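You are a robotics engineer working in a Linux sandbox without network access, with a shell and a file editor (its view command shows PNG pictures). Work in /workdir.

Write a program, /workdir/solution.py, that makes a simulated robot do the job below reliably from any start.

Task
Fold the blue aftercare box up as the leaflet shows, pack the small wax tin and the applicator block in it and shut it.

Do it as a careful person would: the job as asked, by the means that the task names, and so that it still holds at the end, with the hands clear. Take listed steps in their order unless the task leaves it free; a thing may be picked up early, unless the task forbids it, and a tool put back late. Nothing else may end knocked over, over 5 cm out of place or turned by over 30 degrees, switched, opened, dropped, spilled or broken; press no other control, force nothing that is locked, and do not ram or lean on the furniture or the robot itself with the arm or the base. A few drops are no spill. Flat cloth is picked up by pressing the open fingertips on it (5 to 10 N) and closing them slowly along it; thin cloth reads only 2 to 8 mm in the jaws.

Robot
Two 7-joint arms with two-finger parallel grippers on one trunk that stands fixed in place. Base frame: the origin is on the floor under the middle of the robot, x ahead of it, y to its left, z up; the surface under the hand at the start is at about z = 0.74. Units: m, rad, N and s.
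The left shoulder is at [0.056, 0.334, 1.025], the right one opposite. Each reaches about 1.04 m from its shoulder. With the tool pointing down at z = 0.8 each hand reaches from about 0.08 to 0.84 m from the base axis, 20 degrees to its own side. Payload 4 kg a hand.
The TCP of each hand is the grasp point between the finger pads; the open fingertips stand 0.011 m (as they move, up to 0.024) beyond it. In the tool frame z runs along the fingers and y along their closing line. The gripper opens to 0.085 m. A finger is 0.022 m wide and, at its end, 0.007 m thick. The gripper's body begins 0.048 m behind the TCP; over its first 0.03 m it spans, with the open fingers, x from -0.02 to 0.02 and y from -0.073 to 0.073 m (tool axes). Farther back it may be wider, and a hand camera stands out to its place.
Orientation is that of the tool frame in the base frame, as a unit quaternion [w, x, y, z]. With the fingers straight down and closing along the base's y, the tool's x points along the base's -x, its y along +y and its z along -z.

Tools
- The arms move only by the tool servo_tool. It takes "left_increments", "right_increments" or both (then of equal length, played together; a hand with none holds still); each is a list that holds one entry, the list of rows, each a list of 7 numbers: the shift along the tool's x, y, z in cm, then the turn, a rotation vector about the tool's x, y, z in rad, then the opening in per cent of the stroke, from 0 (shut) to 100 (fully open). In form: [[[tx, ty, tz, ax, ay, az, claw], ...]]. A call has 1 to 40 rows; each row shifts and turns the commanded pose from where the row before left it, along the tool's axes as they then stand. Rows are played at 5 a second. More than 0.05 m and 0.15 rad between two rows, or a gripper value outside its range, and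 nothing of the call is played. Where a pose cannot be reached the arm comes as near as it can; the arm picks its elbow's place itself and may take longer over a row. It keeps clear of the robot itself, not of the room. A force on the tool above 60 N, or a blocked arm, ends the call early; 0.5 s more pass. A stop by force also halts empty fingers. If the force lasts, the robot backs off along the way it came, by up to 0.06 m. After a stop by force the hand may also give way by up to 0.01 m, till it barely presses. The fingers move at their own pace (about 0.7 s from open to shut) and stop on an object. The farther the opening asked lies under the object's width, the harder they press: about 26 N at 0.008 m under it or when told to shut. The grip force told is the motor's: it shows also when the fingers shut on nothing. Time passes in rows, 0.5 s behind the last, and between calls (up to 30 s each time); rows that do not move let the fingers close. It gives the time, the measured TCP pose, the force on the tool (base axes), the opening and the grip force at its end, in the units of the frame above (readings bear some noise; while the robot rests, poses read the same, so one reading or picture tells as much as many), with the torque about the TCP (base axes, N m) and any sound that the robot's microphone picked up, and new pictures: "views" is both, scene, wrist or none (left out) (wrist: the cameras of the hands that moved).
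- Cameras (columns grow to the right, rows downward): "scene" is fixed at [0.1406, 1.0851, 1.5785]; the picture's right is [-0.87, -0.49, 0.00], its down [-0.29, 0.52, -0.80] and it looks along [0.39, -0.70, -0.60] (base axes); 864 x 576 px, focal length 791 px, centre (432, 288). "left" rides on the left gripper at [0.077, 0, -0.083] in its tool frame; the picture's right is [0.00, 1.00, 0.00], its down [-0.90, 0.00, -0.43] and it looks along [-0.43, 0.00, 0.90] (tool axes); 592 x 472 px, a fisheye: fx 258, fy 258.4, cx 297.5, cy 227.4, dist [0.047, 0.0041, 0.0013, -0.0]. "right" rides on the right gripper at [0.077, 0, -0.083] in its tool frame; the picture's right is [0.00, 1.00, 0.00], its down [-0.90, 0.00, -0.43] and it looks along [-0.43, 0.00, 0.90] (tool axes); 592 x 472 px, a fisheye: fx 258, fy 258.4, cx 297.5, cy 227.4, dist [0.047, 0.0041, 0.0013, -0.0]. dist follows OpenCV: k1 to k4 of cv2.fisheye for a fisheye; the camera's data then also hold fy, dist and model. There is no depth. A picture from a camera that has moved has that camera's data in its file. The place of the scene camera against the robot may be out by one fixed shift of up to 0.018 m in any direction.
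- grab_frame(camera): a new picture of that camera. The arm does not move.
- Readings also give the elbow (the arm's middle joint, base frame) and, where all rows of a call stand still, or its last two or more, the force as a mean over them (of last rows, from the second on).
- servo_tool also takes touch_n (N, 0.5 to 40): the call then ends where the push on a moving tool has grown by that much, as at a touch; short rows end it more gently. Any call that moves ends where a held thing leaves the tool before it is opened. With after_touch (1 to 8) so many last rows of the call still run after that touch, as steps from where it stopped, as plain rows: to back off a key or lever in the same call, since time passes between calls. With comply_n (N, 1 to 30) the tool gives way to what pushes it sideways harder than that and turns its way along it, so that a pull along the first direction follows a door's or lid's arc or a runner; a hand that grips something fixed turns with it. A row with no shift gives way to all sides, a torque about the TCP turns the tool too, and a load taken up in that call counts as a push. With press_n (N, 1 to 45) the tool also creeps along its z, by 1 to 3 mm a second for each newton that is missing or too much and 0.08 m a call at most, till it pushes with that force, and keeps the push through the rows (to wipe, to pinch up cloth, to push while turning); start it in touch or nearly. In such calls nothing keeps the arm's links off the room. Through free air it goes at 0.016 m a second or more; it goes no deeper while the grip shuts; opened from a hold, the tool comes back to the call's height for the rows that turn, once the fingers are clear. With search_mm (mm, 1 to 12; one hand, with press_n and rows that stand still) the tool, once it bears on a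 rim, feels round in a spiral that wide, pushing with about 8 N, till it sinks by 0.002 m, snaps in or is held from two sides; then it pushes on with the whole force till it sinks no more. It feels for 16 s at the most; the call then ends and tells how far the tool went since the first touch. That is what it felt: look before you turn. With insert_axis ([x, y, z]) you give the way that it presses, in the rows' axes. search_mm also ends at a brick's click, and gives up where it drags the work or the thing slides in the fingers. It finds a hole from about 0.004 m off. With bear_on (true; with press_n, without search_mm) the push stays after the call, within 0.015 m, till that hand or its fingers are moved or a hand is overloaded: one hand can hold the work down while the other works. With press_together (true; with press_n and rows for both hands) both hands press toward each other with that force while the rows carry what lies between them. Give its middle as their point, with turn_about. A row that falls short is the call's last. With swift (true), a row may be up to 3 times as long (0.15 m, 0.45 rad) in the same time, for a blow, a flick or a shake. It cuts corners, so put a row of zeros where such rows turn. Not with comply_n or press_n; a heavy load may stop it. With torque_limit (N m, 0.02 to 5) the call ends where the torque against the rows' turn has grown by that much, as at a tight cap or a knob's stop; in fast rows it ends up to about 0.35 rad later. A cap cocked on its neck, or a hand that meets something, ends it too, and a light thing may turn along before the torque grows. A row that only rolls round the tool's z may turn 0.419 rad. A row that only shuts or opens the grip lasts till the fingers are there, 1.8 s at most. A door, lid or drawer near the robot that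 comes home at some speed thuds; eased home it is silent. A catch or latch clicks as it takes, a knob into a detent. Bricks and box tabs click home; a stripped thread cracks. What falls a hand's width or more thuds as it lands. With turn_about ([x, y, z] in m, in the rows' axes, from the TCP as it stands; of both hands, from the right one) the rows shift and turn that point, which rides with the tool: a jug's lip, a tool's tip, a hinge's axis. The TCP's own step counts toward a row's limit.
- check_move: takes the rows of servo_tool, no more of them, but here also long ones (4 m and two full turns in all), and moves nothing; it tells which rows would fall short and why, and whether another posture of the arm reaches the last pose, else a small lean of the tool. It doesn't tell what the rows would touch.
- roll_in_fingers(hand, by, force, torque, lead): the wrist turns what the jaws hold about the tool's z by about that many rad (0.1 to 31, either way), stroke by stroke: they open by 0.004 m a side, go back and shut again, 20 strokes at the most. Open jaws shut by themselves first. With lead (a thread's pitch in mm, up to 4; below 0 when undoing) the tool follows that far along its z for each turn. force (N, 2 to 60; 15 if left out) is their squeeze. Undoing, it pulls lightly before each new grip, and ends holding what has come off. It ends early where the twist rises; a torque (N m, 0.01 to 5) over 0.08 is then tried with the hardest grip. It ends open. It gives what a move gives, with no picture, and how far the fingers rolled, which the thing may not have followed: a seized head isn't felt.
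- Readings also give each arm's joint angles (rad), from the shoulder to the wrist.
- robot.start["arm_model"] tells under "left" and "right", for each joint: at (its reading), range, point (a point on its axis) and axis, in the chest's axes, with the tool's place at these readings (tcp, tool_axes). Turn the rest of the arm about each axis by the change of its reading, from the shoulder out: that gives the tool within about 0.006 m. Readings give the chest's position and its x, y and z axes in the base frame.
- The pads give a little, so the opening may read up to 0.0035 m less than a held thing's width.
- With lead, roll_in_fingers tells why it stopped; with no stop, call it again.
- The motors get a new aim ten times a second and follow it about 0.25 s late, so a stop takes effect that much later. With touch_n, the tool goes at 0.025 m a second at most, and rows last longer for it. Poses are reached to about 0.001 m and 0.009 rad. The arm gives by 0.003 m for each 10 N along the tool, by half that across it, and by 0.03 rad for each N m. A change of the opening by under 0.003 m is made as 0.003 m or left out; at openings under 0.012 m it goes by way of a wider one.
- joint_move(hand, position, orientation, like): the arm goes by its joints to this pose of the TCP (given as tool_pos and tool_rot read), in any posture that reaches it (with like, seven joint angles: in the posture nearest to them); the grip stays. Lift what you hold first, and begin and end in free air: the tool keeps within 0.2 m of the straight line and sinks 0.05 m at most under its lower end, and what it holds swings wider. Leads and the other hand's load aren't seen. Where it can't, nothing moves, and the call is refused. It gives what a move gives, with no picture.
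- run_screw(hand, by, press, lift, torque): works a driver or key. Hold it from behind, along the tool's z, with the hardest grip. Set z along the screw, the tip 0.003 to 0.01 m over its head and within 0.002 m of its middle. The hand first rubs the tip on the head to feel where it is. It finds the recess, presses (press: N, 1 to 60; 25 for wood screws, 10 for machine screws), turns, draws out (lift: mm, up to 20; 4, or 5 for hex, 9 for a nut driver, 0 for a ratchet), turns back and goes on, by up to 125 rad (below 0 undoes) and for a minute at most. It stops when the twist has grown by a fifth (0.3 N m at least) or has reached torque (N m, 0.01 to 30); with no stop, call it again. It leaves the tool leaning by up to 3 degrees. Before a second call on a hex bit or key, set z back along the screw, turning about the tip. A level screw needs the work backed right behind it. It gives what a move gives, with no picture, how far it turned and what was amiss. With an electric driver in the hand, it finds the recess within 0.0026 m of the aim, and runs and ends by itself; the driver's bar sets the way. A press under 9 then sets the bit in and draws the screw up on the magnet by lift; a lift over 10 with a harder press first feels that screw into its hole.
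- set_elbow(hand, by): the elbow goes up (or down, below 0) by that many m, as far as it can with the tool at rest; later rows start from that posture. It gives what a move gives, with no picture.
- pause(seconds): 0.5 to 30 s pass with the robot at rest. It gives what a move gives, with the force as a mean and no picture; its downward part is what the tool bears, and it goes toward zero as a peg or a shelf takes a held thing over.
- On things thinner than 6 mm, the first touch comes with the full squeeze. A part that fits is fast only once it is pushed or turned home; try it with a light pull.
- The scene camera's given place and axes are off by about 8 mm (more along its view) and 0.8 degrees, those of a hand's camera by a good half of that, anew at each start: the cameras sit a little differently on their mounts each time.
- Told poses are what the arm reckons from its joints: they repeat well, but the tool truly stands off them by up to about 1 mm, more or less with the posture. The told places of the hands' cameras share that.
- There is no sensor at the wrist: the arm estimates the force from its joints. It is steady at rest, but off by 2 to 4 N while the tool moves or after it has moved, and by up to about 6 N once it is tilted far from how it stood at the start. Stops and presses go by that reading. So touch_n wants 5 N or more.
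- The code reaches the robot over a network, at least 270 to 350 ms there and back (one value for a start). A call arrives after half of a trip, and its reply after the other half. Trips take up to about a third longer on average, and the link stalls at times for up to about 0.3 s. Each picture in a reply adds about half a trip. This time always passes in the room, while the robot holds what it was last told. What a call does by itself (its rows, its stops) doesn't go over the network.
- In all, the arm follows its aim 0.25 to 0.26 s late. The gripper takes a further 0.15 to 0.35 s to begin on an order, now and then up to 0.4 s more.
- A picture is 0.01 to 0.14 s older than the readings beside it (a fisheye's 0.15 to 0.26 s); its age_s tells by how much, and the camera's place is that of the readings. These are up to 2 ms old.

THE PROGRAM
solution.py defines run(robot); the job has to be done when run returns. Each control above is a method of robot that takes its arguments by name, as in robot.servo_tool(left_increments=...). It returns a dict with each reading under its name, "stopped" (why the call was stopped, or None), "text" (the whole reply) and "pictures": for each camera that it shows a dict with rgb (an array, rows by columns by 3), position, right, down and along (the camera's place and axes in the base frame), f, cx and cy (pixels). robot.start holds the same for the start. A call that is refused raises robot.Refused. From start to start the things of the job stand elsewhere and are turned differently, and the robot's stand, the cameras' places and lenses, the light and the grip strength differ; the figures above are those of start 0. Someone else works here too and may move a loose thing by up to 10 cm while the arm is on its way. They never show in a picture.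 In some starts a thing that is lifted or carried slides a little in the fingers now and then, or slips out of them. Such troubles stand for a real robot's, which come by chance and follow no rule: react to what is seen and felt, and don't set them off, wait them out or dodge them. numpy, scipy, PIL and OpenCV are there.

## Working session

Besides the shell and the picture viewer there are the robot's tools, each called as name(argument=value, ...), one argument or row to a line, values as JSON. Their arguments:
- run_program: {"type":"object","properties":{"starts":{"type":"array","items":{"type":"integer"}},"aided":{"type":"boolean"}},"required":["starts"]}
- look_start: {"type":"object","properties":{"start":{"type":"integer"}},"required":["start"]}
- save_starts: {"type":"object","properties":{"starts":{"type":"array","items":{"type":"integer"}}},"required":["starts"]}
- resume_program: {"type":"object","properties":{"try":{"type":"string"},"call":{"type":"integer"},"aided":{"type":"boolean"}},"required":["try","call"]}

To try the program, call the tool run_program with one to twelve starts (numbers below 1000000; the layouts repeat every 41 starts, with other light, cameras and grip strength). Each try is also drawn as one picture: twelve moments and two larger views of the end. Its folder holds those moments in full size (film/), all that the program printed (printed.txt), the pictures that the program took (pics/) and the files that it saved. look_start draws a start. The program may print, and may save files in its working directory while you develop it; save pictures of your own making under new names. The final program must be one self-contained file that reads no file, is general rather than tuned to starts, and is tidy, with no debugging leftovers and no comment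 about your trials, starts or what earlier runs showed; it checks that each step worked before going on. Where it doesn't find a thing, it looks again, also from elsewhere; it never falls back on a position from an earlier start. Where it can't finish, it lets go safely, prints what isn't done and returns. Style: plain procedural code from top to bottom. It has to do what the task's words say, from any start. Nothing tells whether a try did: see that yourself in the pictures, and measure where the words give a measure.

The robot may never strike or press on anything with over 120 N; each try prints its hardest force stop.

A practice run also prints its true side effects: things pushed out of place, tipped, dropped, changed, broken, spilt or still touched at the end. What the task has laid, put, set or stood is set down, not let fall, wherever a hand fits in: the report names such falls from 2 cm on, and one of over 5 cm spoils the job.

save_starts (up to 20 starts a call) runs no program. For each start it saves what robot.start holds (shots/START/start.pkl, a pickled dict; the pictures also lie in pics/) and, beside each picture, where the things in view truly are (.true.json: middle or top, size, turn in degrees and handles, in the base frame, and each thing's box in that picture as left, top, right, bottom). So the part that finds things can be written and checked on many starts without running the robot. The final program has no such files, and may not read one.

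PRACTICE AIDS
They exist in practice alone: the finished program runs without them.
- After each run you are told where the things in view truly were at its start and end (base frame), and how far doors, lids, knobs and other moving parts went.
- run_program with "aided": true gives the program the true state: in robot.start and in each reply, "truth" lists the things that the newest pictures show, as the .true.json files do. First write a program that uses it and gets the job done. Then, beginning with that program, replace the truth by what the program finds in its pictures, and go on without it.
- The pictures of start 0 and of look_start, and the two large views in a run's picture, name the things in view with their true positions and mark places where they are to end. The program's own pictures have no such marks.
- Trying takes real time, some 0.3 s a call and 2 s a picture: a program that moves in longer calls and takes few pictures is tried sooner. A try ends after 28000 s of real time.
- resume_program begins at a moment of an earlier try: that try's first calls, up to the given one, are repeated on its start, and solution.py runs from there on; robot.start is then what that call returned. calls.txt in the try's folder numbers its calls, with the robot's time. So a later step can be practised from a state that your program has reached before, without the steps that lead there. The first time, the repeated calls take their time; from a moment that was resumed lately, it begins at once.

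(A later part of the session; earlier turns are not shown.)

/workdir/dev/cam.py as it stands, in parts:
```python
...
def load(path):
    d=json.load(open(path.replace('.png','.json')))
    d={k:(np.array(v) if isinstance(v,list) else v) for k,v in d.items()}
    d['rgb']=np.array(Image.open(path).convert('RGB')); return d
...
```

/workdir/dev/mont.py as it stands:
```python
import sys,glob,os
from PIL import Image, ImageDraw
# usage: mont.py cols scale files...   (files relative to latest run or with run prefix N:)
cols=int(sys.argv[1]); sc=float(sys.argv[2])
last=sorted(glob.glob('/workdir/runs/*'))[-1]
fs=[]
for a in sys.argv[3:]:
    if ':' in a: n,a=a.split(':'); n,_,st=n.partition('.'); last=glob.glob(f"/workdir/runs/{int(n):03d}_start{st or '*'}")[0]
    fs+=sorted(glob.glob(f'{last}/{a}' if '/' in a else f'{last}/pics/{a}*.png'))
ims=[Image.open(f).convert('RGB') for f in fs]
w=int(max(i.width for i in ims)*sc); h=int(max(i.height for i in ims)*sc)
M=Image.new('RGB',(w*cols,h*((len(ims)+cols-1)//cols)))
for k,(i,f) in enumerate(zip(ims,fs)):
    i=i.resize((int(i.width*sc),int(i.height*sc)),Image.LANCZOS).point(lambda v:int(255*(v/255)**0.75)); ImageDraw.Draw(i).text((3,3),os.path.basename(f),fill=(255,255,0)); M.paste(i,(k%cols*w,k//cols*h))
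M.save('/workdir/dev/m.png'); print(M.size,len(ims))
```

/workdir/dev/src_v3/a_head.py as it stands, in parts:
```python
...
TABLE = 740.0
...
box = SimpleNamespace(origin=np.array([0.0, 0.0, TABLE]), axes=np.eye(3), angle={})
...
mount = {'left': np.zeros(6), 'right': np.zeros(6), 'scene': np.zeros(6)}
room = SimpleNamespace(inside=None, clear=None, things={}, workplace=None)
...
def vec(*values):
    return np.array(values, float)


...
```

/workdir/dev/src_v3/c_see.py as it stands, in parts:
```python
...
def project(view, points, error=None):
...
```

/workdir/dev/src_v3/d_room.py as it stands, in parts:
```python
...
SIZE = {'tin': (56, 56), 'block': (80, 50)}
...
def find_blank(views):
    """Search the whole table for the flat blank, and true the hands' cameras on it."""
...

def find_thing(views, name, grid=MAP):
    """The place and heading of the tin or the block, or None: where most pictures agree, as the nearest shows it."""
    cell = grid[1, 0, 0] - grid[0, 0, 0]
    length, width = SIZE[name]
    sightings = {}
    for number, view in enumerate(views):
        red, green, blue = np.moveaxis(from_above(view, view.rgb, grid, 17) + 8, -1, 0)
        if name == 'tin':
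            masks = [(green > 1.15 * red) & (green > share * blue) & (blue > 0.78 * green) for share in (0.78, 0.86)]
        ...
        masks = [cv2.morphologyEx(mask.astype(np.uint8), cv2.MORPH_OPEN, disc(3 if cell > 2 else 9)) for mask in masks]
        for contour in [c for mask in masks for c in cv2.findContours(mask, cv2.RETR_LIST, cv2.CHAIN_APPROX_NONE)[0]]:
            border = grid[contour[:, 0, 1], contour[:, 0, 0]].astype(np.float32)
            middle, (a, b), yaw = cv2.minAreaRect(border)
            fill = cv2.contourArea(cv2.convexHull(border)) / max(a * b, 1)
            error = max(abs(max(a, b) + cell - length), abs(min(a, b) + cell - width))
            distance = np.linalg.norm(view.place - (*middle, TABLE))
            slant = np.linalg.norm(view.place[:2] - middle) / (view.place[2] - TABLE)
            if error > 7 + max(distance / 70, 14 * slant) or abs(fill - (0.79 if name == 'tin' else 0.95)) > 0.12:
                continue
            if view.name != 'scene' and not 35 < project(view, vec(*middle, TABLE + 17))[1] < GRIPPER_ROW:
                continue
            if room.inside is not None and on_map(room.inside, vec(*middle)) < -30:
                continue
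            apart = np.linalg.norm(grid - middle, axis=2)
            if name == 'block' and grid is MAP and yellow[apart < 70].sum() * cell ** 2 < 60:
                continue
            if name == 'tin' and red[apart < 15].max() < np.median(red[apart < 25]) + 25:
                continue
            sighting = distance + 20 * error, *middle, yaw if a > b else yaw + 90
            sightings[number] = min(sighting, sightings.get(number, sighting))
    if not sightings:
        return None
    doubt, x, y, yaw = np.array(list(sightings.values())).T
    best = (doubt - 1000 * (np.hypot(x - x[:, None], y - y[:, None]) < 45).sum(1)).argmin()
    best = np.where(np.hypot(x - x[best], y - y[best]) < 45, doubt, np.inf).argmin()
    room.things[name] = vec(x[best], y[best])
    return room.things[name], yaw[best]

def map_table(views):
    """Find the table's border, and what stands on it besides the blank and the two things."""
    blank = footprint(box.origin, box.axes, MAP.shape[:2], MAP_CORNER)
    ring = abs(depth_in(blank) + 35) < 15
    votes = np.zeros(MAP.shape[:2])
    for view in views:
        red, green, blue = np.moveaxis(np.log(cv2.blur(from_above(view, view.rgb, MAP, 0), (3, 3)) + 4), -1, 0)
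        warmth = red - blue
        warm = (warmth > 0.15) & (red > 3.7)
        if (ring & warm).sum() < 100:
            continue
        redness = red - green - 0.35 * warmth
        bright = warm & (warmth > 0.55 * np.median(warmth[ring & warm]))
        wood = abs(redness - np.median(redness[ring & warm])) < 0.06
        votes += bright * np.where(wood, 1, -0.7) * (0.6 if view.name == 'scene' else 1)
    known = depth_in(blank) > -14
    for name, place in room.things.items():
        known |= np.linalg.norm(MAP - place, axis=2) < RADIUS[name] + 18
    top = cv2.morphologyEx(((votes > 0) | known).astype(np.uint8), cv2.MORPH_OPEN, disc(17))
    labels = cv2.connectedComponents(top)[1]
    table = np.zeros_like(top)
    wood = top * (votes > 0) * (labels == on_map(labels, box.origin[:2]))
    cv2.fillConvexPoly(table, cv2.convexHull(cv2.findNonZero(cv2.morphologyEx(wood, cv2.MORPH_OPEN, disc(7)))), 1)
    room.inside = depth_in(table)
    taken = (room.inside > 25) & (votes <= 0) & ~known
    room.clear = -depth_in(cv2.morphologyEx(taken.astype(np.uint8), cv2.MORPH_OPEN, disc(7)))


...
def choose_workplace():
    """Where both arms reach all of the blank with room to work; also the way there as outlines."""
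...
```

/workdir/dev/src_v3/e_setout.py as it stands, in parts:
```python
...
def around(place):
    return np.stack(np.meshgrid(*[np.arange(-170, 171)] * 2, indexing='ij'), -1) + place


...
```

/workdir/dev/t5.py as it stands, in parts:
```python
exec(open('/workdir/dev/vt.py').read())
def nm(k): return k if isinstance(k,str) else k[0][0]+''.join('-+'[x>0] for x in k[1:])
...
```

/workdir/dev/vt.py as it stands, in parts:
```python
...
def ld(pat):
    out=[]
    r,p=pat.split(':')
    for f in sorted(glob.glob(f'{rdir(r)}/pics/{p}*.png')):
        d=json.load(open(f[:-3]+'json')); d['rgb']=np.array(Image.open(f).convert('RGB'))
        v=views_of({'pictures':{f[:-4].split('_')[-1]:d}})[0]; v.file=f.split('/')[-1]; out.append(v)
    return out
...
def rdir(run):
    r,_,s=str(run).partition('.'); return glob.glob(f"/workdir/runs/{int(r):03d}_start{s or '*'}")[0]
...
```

```bash
cd /workdir && cat > dev/t14.py <<'EOF'
exec(open('/workdir/dev/vt.py').read())
import inspect as _i
src=open('/workdir/src/d_room.py').read()
a=src.index('def find_thing'); b=src.index('def map_table')
s=src[a:b].replace("            if error > 7","            if max(a,b)>35: print('  cand',np.round(middle),round(a),round(b),'fill %.2f err %.1f slant %.2f dist %.0f'%(fill,error,slant,distance),project(view, vec(*middle, TABLE + 17)))\n            if error > 7").replace("            sighting = dist","            print('     ^ ok',round(distance+20*error))\n            sighting = dist")
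exec(s)
place=vec(749,566)
for c in('328','330','332','345'):
    v=ld(f'103.2020:{c}'); r=find_thing(v,'block',around(place)); print(c,r); place=r[0]
EOF
python3 dev/t14.py | grep -B1 -E "ok|^3" | head -70
```

```text
  cand [753. 567.] 44 76 fill 0.97 err 4.7 slant 0.15 dist 343 [305.4 186.8]
     ^ ok 436
--
  cand [753. 567.] 44 76 fill 0.97 err 4.7 slant 0.15 dist 343 [305.4 186.8]
     ^ ok 436
--
  cand [753. 567.] 44 76 fill 0.97 err 4.7 slant 0.15 dist 343 [305.4 186.8]
     ^ ok 436
--
  cand [753. 567.] 44 76 fill 0.97 err 4.7 slant 0.15 dist 343 [305.4 186.8]
     ^ ok 436
--
  cand [753. 567.] 44 76 fill 0.97 err 4.7 slant 0.15 dist 343 [305.4 186.8]
     ^ ok 436
--
  cand [753. 567.] 44 76 fill 0.97 err 4.7 slant 0.15 dist 343 [305.4 186.8]
     ^ ok 436
--
  cand [753. 567.] 44 76 fill 0.97 err 4.7 slant 0.15 dist 343 [305.4 186.8]
     ^ ok 436
  cand [753. 567.] 44 76 fill 0.97 err 4.7 slant 0.15 dist 343 [305.4 186.8]
     ^ ok 436
--
  cand [753. 567.] 44 76 fill 0.97 err 4.7 slant 0.15 dist 343 [305.4 186.8]
     ^ ok 436
  cand [630. 530.] 79 47 fill 0.84 err 1.8 slant 0.24 dist 349 [299.9 288.4]
     ^ ok 385
  cand [753. 567.] 44 76 fill 0.92 err 4.7 slant 0.15 dist 343 [305.4 186.8]
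     ^ ok 436
  cand [753. 567.] 44 76 fill 0.92 err 4.7 slant 0.15 dist 343 [305.4 186.8]
     ^ ok 436
  cand [753. 567.] 44 76 fill 0.92 err 4.7 slant 0.15 dist 343 [305.4 186.8]
     ^ ok 436
--
  cand [628. 541.] 75 21 fill 0.85 err 28.1 slant 0.23 dist 348 [291.4 287.4]
328 (array([629.9, 530.5]), np.float64(21.250505447387695))
  cand [755. 569.] 44 77 fill 0.97 err 5.3 slant 0.51 dist 381 [301.6  96.4]
     ^ ok 488
--
  cand [755. 569.] 44 77 fill 0.97 err 5.3 slant 0.51 dist 381 [301.6  96.4]
     ^ ok 488
--
  cand [755. 569.] 44 77 fill 0.97 err 5.3 slant 0.51 dist 381 [301.6  96.4]
     ^ ok 488
--
  cand [755. 569.] 44 77 fill 0.97 err 5.3 slant 0.51 dist 381 [301.6  96.4]
     ^ ok 488
--
  cand [755. 569.] 44 77 fill 0.97 err 5.3 slant 0.51 dist 381 [301.6  96.4]
     ^ ok 488
--
  cand [755. 569.] 44 77 fill 0.97 err 5.3 slant 0.51 dist 381 [301.6  96.4]
     ^ ok 488
--
  cand [755. 569.] 44 77 fill 0.97 err 5.3 slant 0.51 dist 381 [301.6  96.4]
     ^ ok 488
  cand [755. 569.] 44 77 fill 0.97 err 5.3 slant 0.51 dist 381 [301.6  96.4]
     ^ ok 488
  cand [755. 569.] 44 77 fill 0.97 err 5.3 slant 0.51 dist 381 [301.6  96.4]
     ^ ok 488
  cand [515. 487.] 79 47 fill 0.84 err 1.6 slant 0.24 dist 350 [300.3 288.4]
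     ^ ok 381
  cand [755. 569.] 44 77 fill 0.97 err 5.3 slant 0.51 dist 381 [301.6  96.4]
     ^ ok 488
  cand [755. 569.] 44 77 fill 0.97 err 5.3 slant 0.51 dist 381 [301.6  96.4]
     ^ ok 488
  cand [755. 569.] 44 77 fill 0.97 err 5.3 slant 0.51 dist 381 [301.6  96.4]
     ^ ok 488
  cand [517. 487.] 75 46 fill 0.86 err 3.5 slant 0.23 dist 349 [300.1 286.9]
     ^ ok 419Traceback (most recent call last):
  File "/workdir/dev/t14.py", line 9, in <module>
    v=ld(f'103.2020:{c}'); r=find_thing(v,'block',around(place)); print(c,r); place=r[0]
                                                                                    ~^^^
TypeError: 'NoneType' object is not subscriptable
```

```bash
cd /workdir && dev/l 102.626 "== raise_front" 62 200; python3 dev/mont.py 3 0.7 103.2020:124_right 103.2020:139 103.2020:157 103.2020:174 103.2020:192 103.2020:209
```

```text
/workdir/runs/102_start626
== raise_front at call 92 [530.8 221.7] 0.7
 J [0.7 0.9 0. 0.9 -0.1 1.2 -2.2] [0. 0.8 0.2 1.8 -0.8 0.8 -0.8]
93 373s raise_front F[0.3 -179.1 101.7] e[0.3 0.3 -1.6] f[1 1 0] o40.0/0 hold[0.1 36.6][-2 -1 31] 
94 376s lift_edge<raise_front F[-0.5 -180 21.1] e[-0.5 0.4 0.8] f[-1 0 6] o40.0/1 hold[0.1 36.6][-1 -1 31] 
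95 379s lift_edge<raise_front F[0.1 -168.8 21.3] e[0.1 -11.4 -1.5] f[-3 -17 5] o42.4/9 hold[0.1 36.4][-2 8 31] 
96 381s lift_edge<raise_front F[0.1 -168 29.7] e[0.1 -46.8 -37.3] f[1 1 0] o40.0/0 hold[-0.1 36.4][-3 -1 2] LEFT 7
97 385s lift_edge<raise_front F[0.6 -121.3 66.6] e[0.6 -0.1 -0.4] f[1 1 0] o40.0/0 hold[0.3 36.8][0 -4 33] 
98 388s raise_front F[0.4 -140 52.7] e[0.4 -0.4 0] f[-1 0 1] o0.0/35 hold[0.3 36.8][0 -4 33] 
== TROUBLE the end panel did not come up
99 389s let_go<release F[1.1 -140 62.4] e[0.7 0 -0.3] f[-1 1 1] o0.0/35 hold[0.2 36.9][0 -4 33] 
100 391s back_off<clear_hands F[0.9 -149.6 122.7] e[0.5 -0.2 0.7] f[-1 0 0] o0.0/34 hold[0.2 36.9][0 -4 33] 
101 393s rise<clear_hands F[0.2 -150.1 260] e[-0.2 -0.7 0] f[1 0 0] o0.0/35 hold[0.2 36.9][0 -4 33] 
102 394s let_go<release B[1 37.4 37.9] e[0.8 0.5 -0.9] f[-1 -1 1] o0.0/34 
103 397s back_off<clear_hands B[1 60 93.4] e[0.8 0.6 -1] f[-2 0 1] o0.0/34 
104 399s rise<clear_hands B[0.6 59.7 259.9] e[0.4 0.3 -0.1] f[0 0 1] o0.0/35 
== raise_front at call 104 [530.8 221.7] 0.7
 J [0.5 0.8 -0.4 0.9 0.2 1.4 -0.8] [0.1 0.5 0.3 1.5 -0.5 1.3 -1.2]
105 404s view_from<examine F[0.6 -93 164.6] e[0.6 0.3 0.8] f[-1 0 0] o0.0/34 
 T front=0.6 top=1.2 inner=1.1 box[-0.8 5.3 2.] 0.3d t0
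 SEE box[-0.5 0.7 2.] 0.3d t0 front 5/1 inner -2/1
106 407s hold_floor<raise_front B[-0.2 36.7 32.6] e[-0.2 -0.1 -0.8] f[-2 0 2] o0.0/34 
107 410s bear<hold_floor B[-0.5 36.9 28.9] e[3.8 -0.6 12.6] f[-3 -2 25] o0.0/32 
108 411s bear<hold_floor B[-0.6 36.8 28.8] e[5.5 -0.1 16] f[-3 -1 31] o0.0/33 
109 415s raise_front F[-0.9 -179.4 103.8] e[-0.9 0.1 0.5] f[-1 0 2] o40.0/0 hold[-0.6 36.9][-3 -1 33] 
110 418s lift_edge<raise_front F[-0.9 -180.6 21.2] e[-0.9 -0.1 0.9] f[-1 -1 3] o40.0/1 hold[-0.6 36.9][-3 -1 33] 
111 422s lift_edge<raise_front F[0.3 -169 21.3] e[0.3 -11.6 -1.5] f[-3 -17 4] o42.1/9 hold[-0.5 36.8][-2 6 30] 
112 424s lift_edge<raise_front F[0.9 -168.2 30.3] e[0.9 -46.8 -36.6] f[0 0 -1] o40.0/0 hold[0 37.3][-3 -2 4] LEFT 7
113 428s lift_edge<raise_front F[-0.2 -120.7 67.3] e[-0.2 0.7 0.4] f[-1 0 -1] o40.0/0 hold[0 37.4][-3 -2 33] 
114 431s raise_front F[0 -139.1 53.6] e[0 0.5 0.9] f[-1 0 0] o0.0/35 hold[0 37.4][-3 -2 34] 
== TROUBLE the end panel did not come up
115 432s let_go<release F[-0.9 -139.1 64.3] e[-0.9 0 0.7] f[-1 0 1] o0.0/35 hold[0 37.4][-3 -2 34] 
116 434s back_off<clear_hands F[-0.2 -148.4 123.6] e[-0.1 0.1 0.7] f[0 0 0] o0.0/35 hold[0 37.4][-3 -2 33] 
117 436s rise<clear_hands F[-0.5 -148.9 261.2] e[-0.4 -0.4 1.2] f[2 0 0] o0.0/35 hold[0 37.4][-3 -2 34] 
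118 437s let_go<release B[0 37.8 37.4] e[0 0.4 -1.2] f[-3 0 2] o0.0/34 
119 439s back_off<clear_hands B[-0.3 60.4 93.3] e[-0.3 0.5 -0.9] f[-2 -1 1] o0.0/34 
120 441s rise<clear_hands B[-0.5 60.2 258.5] e[-0.5 0.3 -1.5] f[-2 -1 1] o0.0/35 
== raise_front at call 120 [530.5 226.3] 0.7
 J [0.5 0.8 -0.5 0.9 0.2 1.4 -0.8] [0. 0.5 0.3 1.5 -0.5 1.3 -1.2]
121 446s view_from<examine F[0.5 -92.7 164.2] e[0.5 0.6 0.4] f[-1 -1 1] o0.0/35 
 T box[-0.5 3.7 2.] 0.3d t0
 SEE box[-0.6 0.2 2.] 0.1d t0 front 5/1 inner -4/1
122 450s hold_floor<raise_front B[0.9 36.9 32.4] e[0.9 0.1 -1] f[-2 -2 3] o0.0/34 
123 452s bear<hold_floor B[0.1 36.8 28.8] e[4.4 -0.6 12.5] f[-2 -2 28] o0.0/33 
124 453s bear<hold_floor B[0 36.8 28.7] e[5.6 -0.7 15.1] f[-2 -2 31] o0.0/33 
125 457s raise_front F[-0.5 -179.1 102.8] e[-0.5 0.4 -0.5] f[0 -1 0] o40.0/0 hold[0 36.8][-2 -2 31] 
126 460s lift_edge<raise_front F[-0.2 -180 21.2] e[-0.2 0.5 0.9] f[1 0 3] o40.0/1 hold[0 36.8][-2 -2 31] 
127 463s lift_edge<raise_front F[0.2 -169.1 22.4] e[0.2 -11.6 -0.4] f[-3 -17 3] o41.6/8 hold[0 36.6][-3 5 30] 
128 465s lift_edge<raise_front F[0.2 -167.5 25.5] e[0.2 -46 -41.4] f[0 0 0] o40.0/0 hold[-0.1 37.4][-3 1 4] LEFT 5
129 469s lift_edge<raise_front F[1 -123.5 67.4] e[1 -2 0.5] f[0 -2 1] o40.5/2 hold[0.5 37.3][-3 0 32] 
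130 472s raise_front F[0.3 -142.1 52.8] e[0.3 -2.4 0.1] f[0 -2 0] o3.2/38 hold[0.5 37.4][-3 0 32] 
131 480s raise_front F[0.3 -86.5 104.9] e[0.3 -1.2 -0.8] f[-2 -2 -2] o3.2/38 hold[0.6 37.3][-3 0 32] 
132 482s raise_front F[0.3 -113 98] e[0.3 -0.5 -0.6] f[2 3 -2] o3.2/38 hold[0.6 37.3][-2 -1 31] 
133 485s raise_front F[0.4 -113.7 136.9] e[0.4 -1.3 0.5] f[0 0 0] o30.0/0 hold[0.6 37.3][-2 -1 32] 
== lock_front at call 133 [530.6 229.8] 0.9
 J [0.5 0.9 -0.5 1. 0.3 1.1 -0.9] [-0. 0.8 0.1 1.8 -0.8 0.7 -0.8]
134 487s roll_over<lock_front F[33.1 -191 64.2] e[0.1 -1.1 0.2] f[1 0 2] o44.8/0 hold[0.6 37.3][-2 -1 32] 
135 496s roll_over<lock_front F[34 -67.8 59.9] e[1 2 8] f[1 2 10] o37.3/2 hold[0.6 37.2][-2 -1 31] 
136 499s roll_over<lock_front F[34 -63.5 52.1] e[1 5.5 18.7] f[-3 2 20] o34.8/8 hold[0.6 37.2][-2 -1 31] 
137 503s roll_over<lock_front F[34.1 -74.3 44.7] e[1.1 4.1 10.2] f[0 5 12] o9.2/41 hold[0.6 37.1][-2 -1 31] 
138 505s let_go<press_tabs B[1.3 37.5 88.9] e[0.6 0.4 -1.1] f[-1 -2 0] o0.0/34 
139 507s press_tabs<lock_front B[-61.1 39.9 114.8] e[-0.3 1 -0.1] f[-2 0 1] o0.0/34 
140 509s press_tabs<lock_front B[-60.3 -76.7 86.6] e[0.6 -0.6 -0.3] f[-2 0 1] o0.0/34 
(1242, 660) 6
```

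View /workdir/dev/m.png

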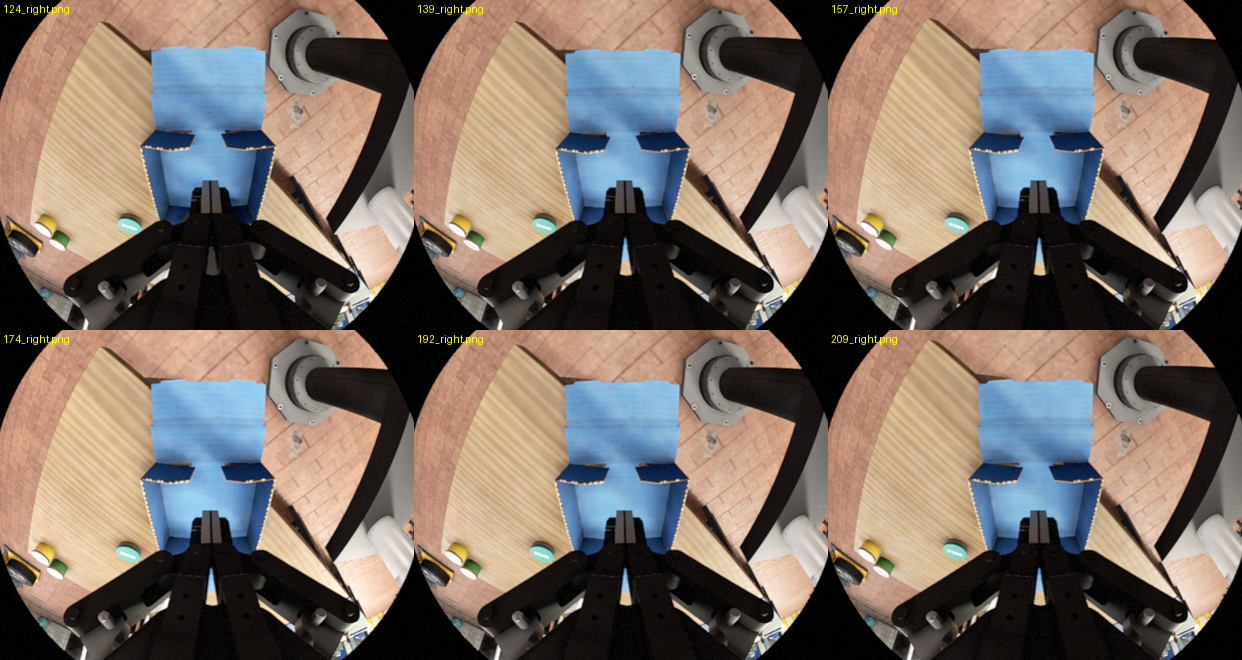

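```bash
cd /workdir && for r in runs/09[6-9]_* runs/102_*; do [ -f $r/dev.log ] || continue; echo -n "${r#runs/}: "; grep "lift_edge<raise_front" $r/dev.log | sed -E 's/.* F\[[^]]*\] e\[([^]]*)\] f\[([^]]*)\] (o[^ ]*).*(left the tool).*/LEFT/; s/.* F\[[^]]*\] e\[([^]]*)\] f\[([^]]*)\] (o[^ ]*).*/[\1] \3/; s/ +/ /g' | head -4 | tr '\n' ' '; echo; done; grep -c "left the tool" runs/09[6-9]_*/dev.log runs/102_*/dev.log | grep -v ":0"; grep -h "left the tool" runs/09[0-9]_*/dev.log runs/102_*/dev.log | awk '{print $3}' | sort | uniq -c
```

```text
096_start138: 
097_start138: 
098_start138: 
099_start26: [ 0.1 -1.1 5 ] o40.8/2 [ 0.1 -11.2 -0.4] o42.8/9 [-0.2 -0.4 -0.1] o43.6/4 
099_start28: [-0.7 -0.2 5.8] o40.7/2 [ 0.2 -10.9 -0.4] o43.7/9 [ 0.1 -0.9 -0.8] o40.7/1 
099_start29: [-0.6 -0.2 5.1] o40.7/3 [ 0.4 -11.9 -0.8] o43.1/9 [0.1 0.6 0.5] o40.5/0 
099_start31: [1.4 0.1 5 ] o40.5/2 [ 1.2 -10.9 -0.6] o42.3/8 [0.3 0.2 0.6] o40.5/1 
099_start32: [0.5 0.5 5.4] o40.5/1 [1.1 0.5 2.3] o40.0/1 [0.1 0.6 0.8] o40.0/0 [ 0.6 -12 0.2] o42.0/10 
099_start33: [-0.3 -0.6 4.9] o40.6/1 [ 0 -11.3 -0.2] o41.9/9 [-0.4 -0 0.3] o40.0/1 
099_start34: [0.1 0.1 5.2] o40.3/2 [ 1 -11.8 -0.7] o42.1/9 [-0.3 -0.1 -0.7] o40.0/1 
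099_start35: [ 0.2 -0.1 5.6] o40.5/2 [ 0.8 -11.5 -1 ] o42.5/10 [0.7 1.2 4.2] o41.3/2 
099_start37: [0.1 0.3 5.2] o40.7/2 [ 1.2 -11.1 -1 ] o43.2/9 [ 0.2 0.5 -0.3] o50.8/2 
099_start39: [ 0 -0.9 5.4] o40.7/2 [ 0.5 -11.5 -0.7] o43.1/8 [-0.1 -0.1 0.5] o43.6/4 
099_start40: [0 0.8 6 ] o40.8/2 [ 0.7 -10.2 -0.4] o43.5/9 [0.5 0.8 0.2] o40.8/1 
102_start1011: [ 0.5 -1.1 5 ] o40.5/2 [ 0.9 -12 -0.6] o42.5/8 [ 0.4 -0.1 -0 ] o40.5/1 
102_start626: [-0.5 0.4 0.8] o40.0/1 [ 0.1 -11.4 -1.5] o42.4/9 LEFT [ 0.6 -0.1 -0.4] o40.0/0 
102_start673: [-0.1 -3 3.5] o41.1/2 [ 0.8 -10.6 1.2] o42.9/8 [ 0.3 0.3 -0.4] o50.8/1 
102_start727: [ 0 -1.5 4.4] o40.4/2 [ 0.4 -11.6 -0.2] o42.0/9 [-0.3 0.4 -0.3] o40.0/1 
102_start776: [ 0 -2.6 4.3] o41.6/2 [ 0.6 -11.2 0.2] o43.6/9 [ 0.1 -0.8 -0.4] o42.2/2 
102_start794: [-0.1 -1.6 4.4] o40.7/2 [ 0.4 -11.1 -0.2] o42.8/10 [-0.2 -0.2 0.4] o42.4/3 
102_start843: [ 0.8 -0.7 4.4] o40.8/2 [ 1.2 -11 -0.7] o42.7/8 [ 0.9 -0.2 0.6] o40.3/1 
102_start861: [ 0.2 -0.8 5.7] o40.7/2 [ 0.9 -11.6 -0.2] o42.2/8 [-0.5 0.3 0.1] o40.0/1 
102_start907: [-0.1 0.1 5.6] o40.3/1 [ 0.7 -10.6 -0.3] o41.6/8 [-0.3 -0.9 -0.2] o40.0/1 
102_start961: [-0.4 -1.6 4.7] o40.7/2 [ -0.3 -12.3 -0.4] o42.4/9 [-0.7 0.3 0.6] o40.0/1 
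runs/099_start31/dev.log:1
runs/099_start32/dev.log:1
runs/099_start34/dev.log:3
runs/099_start37/dev.log:1
runs/099_start39/dev.log:1
runs/099_start40/dev.log:2
runs/102_start1011/dev.log:1
runs/102_start626/dev.log:3
runs/102_start673/dev.log:1
runs/102_start727/dev.log:1
runs/102_start794/dev.log:2
runs/102_start861/dev.log:3
      2 carry<pack
     11 lift_edge<lift_side
      3 lift_edge<raise_front
     19 roll_over<lock_front
      2 stopped
      1 take<pack
```

```bash
cd /workdir && for r in runs/099_* runs/102_*; do [ -f $r/dev.log ] || continue; echo -n "${r#runs/}: "; grep "lift_edge<lift_side" $r/dev.log | sed -E 's/.*stopped in row ([0-9]+).*(left the tool).*/LEFT\1/; s/.* B\[[^]]*\] e\[([^]]*)\] f\[([^]]*)\] (o[^ ]*).*/[\1]/; s/ +/ /g' | head -9 | tr '\n' ' '; echo; done; cat dev/x46.py | head -40
```

```text
099_start26: [ 0.3 -0.1 1.2] [-15.2 -0.7 -2 ] [ 0.8 -0.2 0.8] [-11.7 -0.4 -1.9] [-1 -0.1 5.8] [ 1.9 -0 4.3] [10.4 0.2 3.9] [6.4 0.9 7.3] 
099_start28: [-0.2 0.1 4.8] [-10.7 0.2 -2.1] [ 1.4 0.8 -0.6] [-0.3 0.2 4.7] [-10.3 0.6 -1.9] [ 0.9 0.9 -0.7] [-1.1 -0.6 4.5] [-10.7 0.4 -1.6] [ 0 0.3 -0.7] 
099_start29: [-1.3 0.4 5.1] [-11 0.1 -1.5] [-2.1 0.2 5 ] [1.3 0.3 5 ] [11.4 0 5.6] [5.3 0.6 7.9] 
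099_start31: [ 1 -0.3 1 ] [-12.2 0.3 -2.3] LEFT5 [-4.6 0.6 5.8] [1.9 0.1 4.6] [10.1 0.3 3.8] [5.2 0.6 7.5] 
099_start32: [-1.7 0.3 4.6] [-11.1 0.7 -1.8] [ 0.7 0.7 -0.7] [-0.7 -0.5 4.8] [-11.5 0.7 -2.1] [-1.7 0.6 5.4] [ 1.2 -0.1 4.6] [10.6 1 4.8] [5.7 1.1 7.5] 
099_start33: [0.3 0 1.7] [-11.4 -0.5 -1.4] [-2 -0.4 -0.9] [ 2.7 -0.4 5.4] [10.5 0.5 3.9] [5.7 0.6 7.8] 
099_start34: [-0.4 0.6 1.2] [-15.1 0.9 -2.6] [ 0.1 0.9 -0.3] [-11.3 0.9 -2.2] [-1.8 1 5.2] [ 1.9 -0 4.4] [9.3 1.3 3.7] [5.4 1 7.4] 
099_start35: [-0.7 -1 4.5] [-11.9 -0.3 -1.9] [-1.5 -1.1 5.3] [0.7 0.2 4.8] [9.8 1.2 5.8] [4.1 1.2 7.9] 
099_start37: [0.6 0.7 1.2] [-10.9 -0.2 -2.4] LEFT3 [-5 -0.4 3.7] [ 1.4 -0.9 4.6] [9.4 1.1 3.9] [5.3 1.1 7.2] 
099_start39: [-0.4 -0.1 1.2] [-11.5 -0 -2.7] LEFT4 [-2.7 0.1 0.2] [ 1.5 -0.1 4.9] [10.2 0.8 5.3] [5.3 0.7 7.6] 
099_start40: [-1.2 -0 3.9] [-10.9 -0.1 -1.5] [-2.5 -0.1 5.3] [1.3 1.1 4.8] [10.1 0.7 5.1] [4.7 1.1 7.6] 
102_start1011: [1.4 0 0.4] [-10.8 -0.3 -2.7] LEFT4 [-4.2 -0.3 4.2] [ 1.5 -1 4.8] [10 1.6 3.5] [5.3 1.6 7.3] 
102_start626: [0.1 0.2 1.3] [-9.4 -0.7 -2 ] [-0.5 -0.1 0.1] [ 2.2 -0.7 4.6] [10.5 1.3 4 ] [5.9 1.5 7.6] 
102_start673: [ 1.1 -0.5 1.7] [-12 -0.4 -2.2] LEFT4 [-3.4 -0.7 -0.4] [ 1.5 -0.2 5.4] [11.3 0.5 3.8] [0 0.2 0.4] [ 2 -0.5 5.7] [11.6 0.5 4.7] 
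102_start727: [0.6 0.2 0.8] [-11.6 0.3 -2.7] LEFT4 [-2.7 0.5 -0.6] [ 1.7 -0.1 4.2] [11.9 1.1 4.8] [5.8 1.1 8.2] 
102_start776: [-0.2 0.9 0.2] [-10.3 0.2 -2.5] [-1 0.4 -0.2] [-0 -0.4 4.3] [-0.1 -1.2 4.2] [-1.2 0.3 1.3] [12 0.7 5 ] [5.5 0.6 9 ] 
102_start794: [ 0.6 -0.1 1.1] [-16.2 -1 -2.4] [ 0.3 -0 0.4] [-11.2 -0.7 -2.1] [-0.3 -0.4 5.7] [ 2.8 -0.1 4.3] [11.4 0.4 4.3] [6.2 1 8 ] 
102_start843: [-0 -0.4 5 ] [-11.3 0.4 -2.2] [-1.2 1.4 5.2] [ 1.6 -0 4.8] [10.3 -0 5.6] [4.9 0 7.6] 
102_start861: [ 0.7 -0 0.7] [-13.2 -0.3 -3.1] LEFT4 [-0.4 -0.1 1 ] [-12.6 -0.5 -1.8] [-2.8 -0.3 5 ] [ 1.2 -0.3 3.7] [9.6 0.7 3.9] [4.5 1 7.5] 
102_start907: [-0.3 0.3 0.9] [-11.5 -0.2 -2.1] [-1.8 0.3 -0 ] [ 0.7 -1.4 5.1] [ 1.8 -1.5 3.7] [ 0.5 -1.2 1 ] [10.3 1 3.6] [6.8 0.9 7.7] 
102_start961: [-0.8 0.7 5 ] [-10.7 0.5 -1.7] [-0.3 0.4 -0 ] [0.3 0 4.4] [-10.6 -0.4 -2 ] [-0.4 0.3 3.9] [ 0.8 -0.1 4.5] [ 0.7 -0.2 4 ] [-0.1 -0.2 1 ] 

def experiment():
    inspect(overlook(B), *WALLS)
    for dx in (-6, -6, -6, -6, -6, -6):
        if dx:
            hold_floor(F, 30, 10, 22)
            arms.holder=None
            go(F, (aimed(F)+(dx+np.sign(dx)*2,0,0),None,None), STAY, step=2)
            let_go(F, 50)
            inspect(overlook(B), *WALLS)
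        hold_floor(F, -5, 35, 28)
        inspect(overlook(B), *WALLS)
        _p('#### X', np.array(_D.T['blue aftercare box']['centre'])*1000, _D.T['blue aftercare box']['yaw'])
        s=-1
        rot, spot = outward(B, 18, 9 * s), (11, 20 * s, 0)
        go(B, at((s * 135, 45, 90), rot, 40, spot))
        lift_edge(B, rot, spot, vec(s * 127.5, 15), vec(-s, 0), 51, 12)
        peek()
        go(B, at((s * 140, 15, 22), rot, 40, spot), at((s * 120, 15, 30), rot, 40, spot), at((s * 115, 15, 0), rot, 40, spot), *dwell(1), at((s * 115, 15, 40), rot, 40, spot), step=12)
        let_go(F, 50)
        overlook(B)
```

```bash
cd /workdir && ls runs/103_start2015/pics | grep png | tr '\n' ' ' | head -c 1100; cat > dev/t15.py <<'EOF'
exec(open('/workdir/dev/vt.py').read())
for s in sys.argv[1:]:
    sc=sorted(glob.glob(rdir(s)+'/pics/*_scene.png'))
    views=ld(f'{s}:000')+ld(f'{s}:'+sc[1].split('/')[-1][:3])
    for k in mount: mount[k]=np.zeros(6)
    room.things={}; room.inside=None; box.angle={}
    print(s,find_blank(views),[find_thing(views,n) for n in SIZE]); map_table(views); print(choose_workplace()[:2])
EOF
echo; python3 dev/t15.py 103.2015 103.2018 103.2017 103.2013;  grep -h -E "^== (fold_sides|raise_front|raise_back|fold_wings|shut)" runs/099_start{26,28,29,31}/dev.log
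```

```text
000_left.png 000_right.png 000_scene.png 004_left.png 004_right.png 004_scene.png 005_left.png 005_right.png 007_left.png 007_right.png 019_left.png 019_right.png 020_left.png 020_right.png 022_left.png 022_right.png 023_left.png 023_right.png 025_left.png 030_left.png 030_right.png 039_left.png 039_right.png 047_left.png 047_right.png 055_left.png 055_right.png 063_left.png 063_right.png 065_left.png 070_left.png 070_right.png 080_left.png 080_right.png 083_right.png 087_left.png 087_right.png 097_left.png 097_right.png 125_left.png 130_left.png 130_right.png 139_left.png 139_right.png 144_left.png 144_right.png 154_left.png 159_left.png 159_right.png 168_left.png 173_left.png 173_right.png 183_left.png 187_left.png 187_right.png 197_left.png 201_left.png 201_right.png 211_left.png 215_left.png 215_right.png 225_left.png 229_left.png 229_right.png 239_left.png 243_left.png 243_right.png 
103.2015 True [(array([ 478., -190.]), np.float64(180.0)), (array([ 686.3, -171.5]), np.float64(22.61986541748047))]
(array([516., 144.]), -8)
103.2018 True [(array([ 537., -125.]), np.float64(45.0)), (array([711.4,  34.4]), np.float64(70.01689147949219))]
(array([516., 112.]), -8)
103.2017 True [(array([ 835., -183.]), np.float64(135.0)), (array([ 606.5, -261.3]), np.float64(164.05460357666016))]
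(array([556., 112.]), 0)
103.2013 True [(array([ 635., -149.]), np.float64(135.0)), (array([780.5, -87.4]), np.float64(8.130102157592773))]
(array([540.,  96.]), 0)
== fold_sides at call 17 [502.   27.4] 4.8 [ 2.6  4.9 12.9 -0.1 -0.  -0.1] [ 1.8 -1.6 11.6 -0.2  0.1  0.1]
== raise_front at call 72 [501.4  26.1] 4.5
== raise_back at call 93 [501.4  26.1] 4.5
== fold_wings at call 105 [500.6  26.8] 4.7
== shut at call 196 [505.2  17.8] 7.6
== fold_sides at call 17 [539.4 106. ] -3.7 [ 1.3 -0.4 -0.9  0.5 -0.3  0.1] [ 3.4 -0.2 -2.3 -0.1  0.1 -0. ]
== raise_front at call 82 [542.  103.4] -4.2
== raise_back at call 103 [542.  103.4] -4.2
== fold_wings at call 115 [540.  106.2] -4.5
== shut at call 183 [537.  119.6] -5.3
== fold_sides at call 27 [517.4  19.7] -1.7 [ 1.3 -1.3  1.3  0.1 -0.  -0.1] [10.8  0.5  1.2  0.   0.6 -0.1]
== raise_front at call 80 [517.2  18.6] -1.7
== raise_back at call 101 [517.2  18.6] -1.7
== fold_wings at call 113 [515.7  20.5] -1.6
== shut at call 175 [512.5  34.4] -2.4
== fold_sides at call 17 [537.3  80.2] 1.9 [-1.5  0.3 10.1 -0.1  0.6 -0.2] [ 0.9  0.9  7.   0.4  0.  -0.4]
== raise_front at call 71 [540.3  79.1] 1.8
== raise_back at call 92 [540.3  79.1] 1.8
== fold_wings at call 104 [540.3  81.2] 1.9
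== shut at call 172 [539.8  96.2] 1.9
```

```bash
cd /workdir && python3 - <<'EOF'
import pickle,numpy as np
d=pickle.load(open('shots/0/start.pkl','rb'))
m=d['arm_model']['left']
print(m)
EOF
cat > dev/x49.py <<'EOF'
def run(robot):
    print({k:v for k,v in robot.start.items() if k.startswith('left') or k=='stopped'})
EOF
cp dev/x49.py solution.py; grep -n . runs/103_start2015/calls.txt | sed -n 100,120p | tr '\n' ' '; echo; grep -n . runs/103_start2018/calls.txt | sed -n 100,150p | cut -d: -f2 | tr '\n' ' '
```

```text
{'at': [-0.78418, 0.68661, -1.29381, 1.46869, 0.65956, 1.47672, 2.63457], 'range': [[-3.05433, 3.05433], [-2.19911, 2.19911], [-3.05433, 3.05433], [0.03491, 2.53073], [-3.05433, 3.05433], [-2.04204, 2.04204], [-3.05433, 3.05433]], 'point': [[0.06, 0.33, -0.1284], [0.0562, 0.3338, 0.0], [0.1461, 0.4325, 0.1627], [0.2384, 0.5221, 0.3293], [0.4177, 0.4168, 0.3137], [0.5098, 0.3655, 0.3038], [0.5098, 0.3653, 0.1363]], 'axis': [[0.0, 0.0, -1.0], [-0.7062, 0.708, 0.0], [0.4488, 0.4477, 0.7734], [0.3336, 0.719, -0.6097], [0.8705, -0.4832, -0.0936], [0.4854, 0.8743, 0.0004], [0.0006, 0.0002, -1.0]], 'slides': [False, False, False, False, False, False, False], 'tcp': [0.5099, 0.3654, -0.0057], 'tool_axes': [[-1.0, -0.0002, -0.0006], [-0.0002, 1.0, 0.0002], [0.0006, 0.0002, -1.0]]}
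100:100 385.0 s servo_tool 101:101 389.8 s servo_tool 102:102 392.4 s servo_tool 103:103 399.0 s servo_tool 104:104 405.7 s servo_tool 105:105 409.6 s servo_tool 106:106 412.5 s servo_tool 107:107 422.1 s servo_tool 108:108 427.7 s servo_tool 109:109 431.2 s servo_tool 110:110 435.2 s servo_tool 111:111 441.8 s servo_tool 112:112 443.9 s servo_tool 113:113 445.4 s servo_tool 114:114 446.4 s servo_tool 115:115 448.1 s servo_tool 116:116 450.3 s servo_tool 117:117 452.1 s servo_tool 118:118 454.3 s servo_tool 119:119 457.1 s servo_tool 120:120 461.6 s servo_tool 
100 382.1 s servo_tool 101 388.7 s servo_tool 102 395.3 s servo_tool 103 399.2 s servo_tool 104 402.0 s servo_tool 105 410.9 s servo_tool 106 416.6 s servo_tool 107 420.0 s servo_tool 108 423.9 s servo_tool 109 430.9 s servo_tool 110 432.8 s servo_tool 111 435.2 s servo_tool 112 436.2 s servo_tool 113 437.8 s servo_tool 114 439.2 s servo_tool 115 440.9 s servo_tool 116 443.1 s servo_tool 117 445.9 s servo_tool 118 450.3 s servo_tool 119 452.5 s servo_tool 120 453.9 s servo_tool 121 455.4 s servo_tool 122 464.9 s servo_tool 123 470.5 s servo_tool 124 473.7 s servo_tool 125 477.7 s servo_tool 126 486.9 s servo_tool 127 490.3 s servo_tool 128 492.9 s servo_tool 129 496.2 s servo_tool 130 499.0 s servo_tool 131 507.8 s servo_tool 132 514.7 s servo_tool 133 517.4 s servo_tool 134 526.2 s servo_tool 135 533.0 s servo_tool 136 534.7 s servo_tool 137 537.9 s servo_tool 138 540.7 s servo_tool 139 543.4 s servo_tool 140 548.0 s servo_tool 141 550.4 s servo_tool 142 551.8 s servo_tool 143 553.4 s servo_tool 144 558.8 s servo_tool 145 560.0 s servo_tool 146 561.6 s servo_tool 147 563.0 s servo_tool 148 564.3 s servo_tool 149 566.7 s servo_tool 150 568.9 s servo_tool 
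```

resume_program(
  try="103_start2018",
  call=110,
)

```text
start 2018: the program ran to its end; ended at 433 s after 0 calls; force stops 0; side effects: care box is still touched; picture: runs/104_start2018/film.png
truly, at the start (base frame, m): blue aftercare box middle [0.531, 0.193, 0.741], turned -28.0 degrees; small wax tin middle [0.537, -0.126, 0.749], turned -70.0 degrees; blue aftercare box inside top [0.532, 0.195, 0.743], turned -28.0 degrees; applicator block middle [0.71, 0.032, 0.749], turned 70.0 degrees; blue aftercare box left back ear middle [0.492, 0.336, 0.741], turned to 0.0 degrees (shut 90.0, open 0.0); blue aftercare box back wall middle [0.582, 0.288, 0.741], turned to -0.0 degrees (shut 90.0, open 0.0); blue aftercare box left side middle [0.441, 0.242, 0.741], turned to -0.0 degrees (shut 90.0, open 0.0); blue aftercare box left lid wing middle [0.552, 0.424, 0.741], turned to 0.0 degrees (shut 90.0, open 0.0); blue aftercare box lid middle [0.631, 0.378, 0.741], turned to 0.0 degrees (shut 90.0, open 0.0); blue aftercare box right back ear middle [0.672, 0.239, 0.741], turned to 0.0 degrees (shut 90.0, open 0.0); blue aftercare box left front ear middle [0.39, 0.147, 0.741], turned to -0.0 degrees (shut 90.0, open 0.0); blue aftercare box right lid wing middle [0.713, 0.337, 0.741], turned to 0.0 degrees (shut 90.0, open 0.0); blue aftercare box right side middle [0.621, 0.145, 0.741], turned to -0.0 degrees (shut 90.0, open 0.0); blue aftercare box lid flap middle [0.677, 0.463, 0.741], turned to 0.0 degrees (shut 90.0, open 0.0); blue aftercare box front wall middle [0.48, 0.099, 0.741], turned to -0.0 degrees (shut 90.0, open 0.0); blue aftercare box right front ear middle [0.57, 0.05, 0.741], turned to -0.0 degrees (shut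 90.0, open 0.0)
truly, at the end (base frame, m): blue aftercare box middle [0.515, 0.128, 0.741], turned -13.0 degrees; small wax tin middle [0.537, -0.126, 0.749], turned -70.0 degrees; blue aftercare box inside top [0.515, 0.129, 0.743], turned -13.0 degrees; applicator block middle [0.71, 0.032, 0.749], turned 70.0 degrees; blue aftercare box inner wall middle [0.498, 0.055, 0.768], turned to 91.4 degrees (shut 90.0, open 0.0); blue aftercare box front wall middle [0.497, 0.048, 0.767], turned to 89.4 degrees (shut 90.0, open 0.0); blue aftercare box wall top middle [0.498, 0.051, 0.793], turned to 87.8 degrees (shut 90.0, open 0.0); blue aftercare box right front ear middle [0.544, 0.041, 0.767], turned to 89.6 degrees (shut 90.0, open 0.0); blue aftercare box left front ear middle [0.451, 0.062, 0.767], turned to 89.6 degrees (shut 90.0, open 0.0); blue aftercare box right side middle [0.59, 0.111, 0.767], turned to 89.2 degrees (shut 90.0, open 0.0); blue aftercare box left side middle [0.44, 0.144, 0.767], turned to 89.2 degrees (shut 90.0, open 0.0); blue aftercare box right back ear middle [0.578, 0.192, 0.767], turned to 93.2 degrees (shut 90.0, open 0.0); blue aftercare box left back ear middle [0.484, 0.214, 0.767], turned to 92.1 degrees (shut 90.0, open 0.0); blue aftercare box lid flap middle [0.571, 0.379, 0.881], turned to -1.2 degrees (shut 90.0, open 0.0); blue aftercare box back wall middle [0.537, 0.229, 0.754], turned to 30.3 degrees (shut 90.0, open 0.0); blue aftercare box right lid wing middle [0.645, 0.289, 0.82], turned to 0.1 degrees (shut 90.0, open 0.0)
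truly, parts that move: blue aftercare box left back ear turns from 90 (shut) to 0 (open) degrees: 0 at the start, -29 to 156.9 on the way, 92.1 at the end; blue aftercare box back wall turns from 90 (shut) to 0 (open) degrees: -0 at the start, -0.6 to 30.3 on the way, 30.3 at the end; blue aftercare box left side turns from 90 (shut) to 0 (open) degrees: -0 at the start, -0 to 147.2 on the way, 89.2 at the end; blue aftercare box left lid wing turns from 90 (shut) to 0 (open) degrees: 0 at the start, 0 to 56.2 on the way, 53.6 at the end; blue aftercare box lid turns from 90 (shut) to 0 (open) degrees: 0 at the start, 0 to 43.5 on the way, 3.6 at the end; blue aftercare box right back ear turns from 90 (shut) to 0 (open) degrees: 0 at the start, -27.4 to 157.9 on the way, 93.2 at the end; blue aftercare box left front ear turns from 90 (shut) to 0 (open) degrees: -0 at the start, -29 to 158.8 on the way, 89.6 at the end; blue aftercare box right lid wing turns from 90 (shut) to 0 (open) degrees: 0 at the start, 0 to 0.1 on the way, 0.1 at the end
{'stopped': None, 'left_tool_pos': [0.6726, 0.4001, 0.9463], 'left_tool_rot': [0.375, 0.92, -0.103, -0.041], 'left_force': [-1.8, -0.1, -1.4], 'left_mean force': [-1.86, -0.02, -1.38], 'left_ft_torque': [0.19, -0.52, 0.25], 'left_opening': 0.0851, 'left_finger_force': 0.1, 'left_joint angles': [-0.419, 1.295, -0.178, 0.195, -0.531, 2.044, 0.403], 'left_elbow': [0.427, 0.5, 1.1402], "left joints allow a turn about the tool's z of": [2.618, -3.491]}
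```

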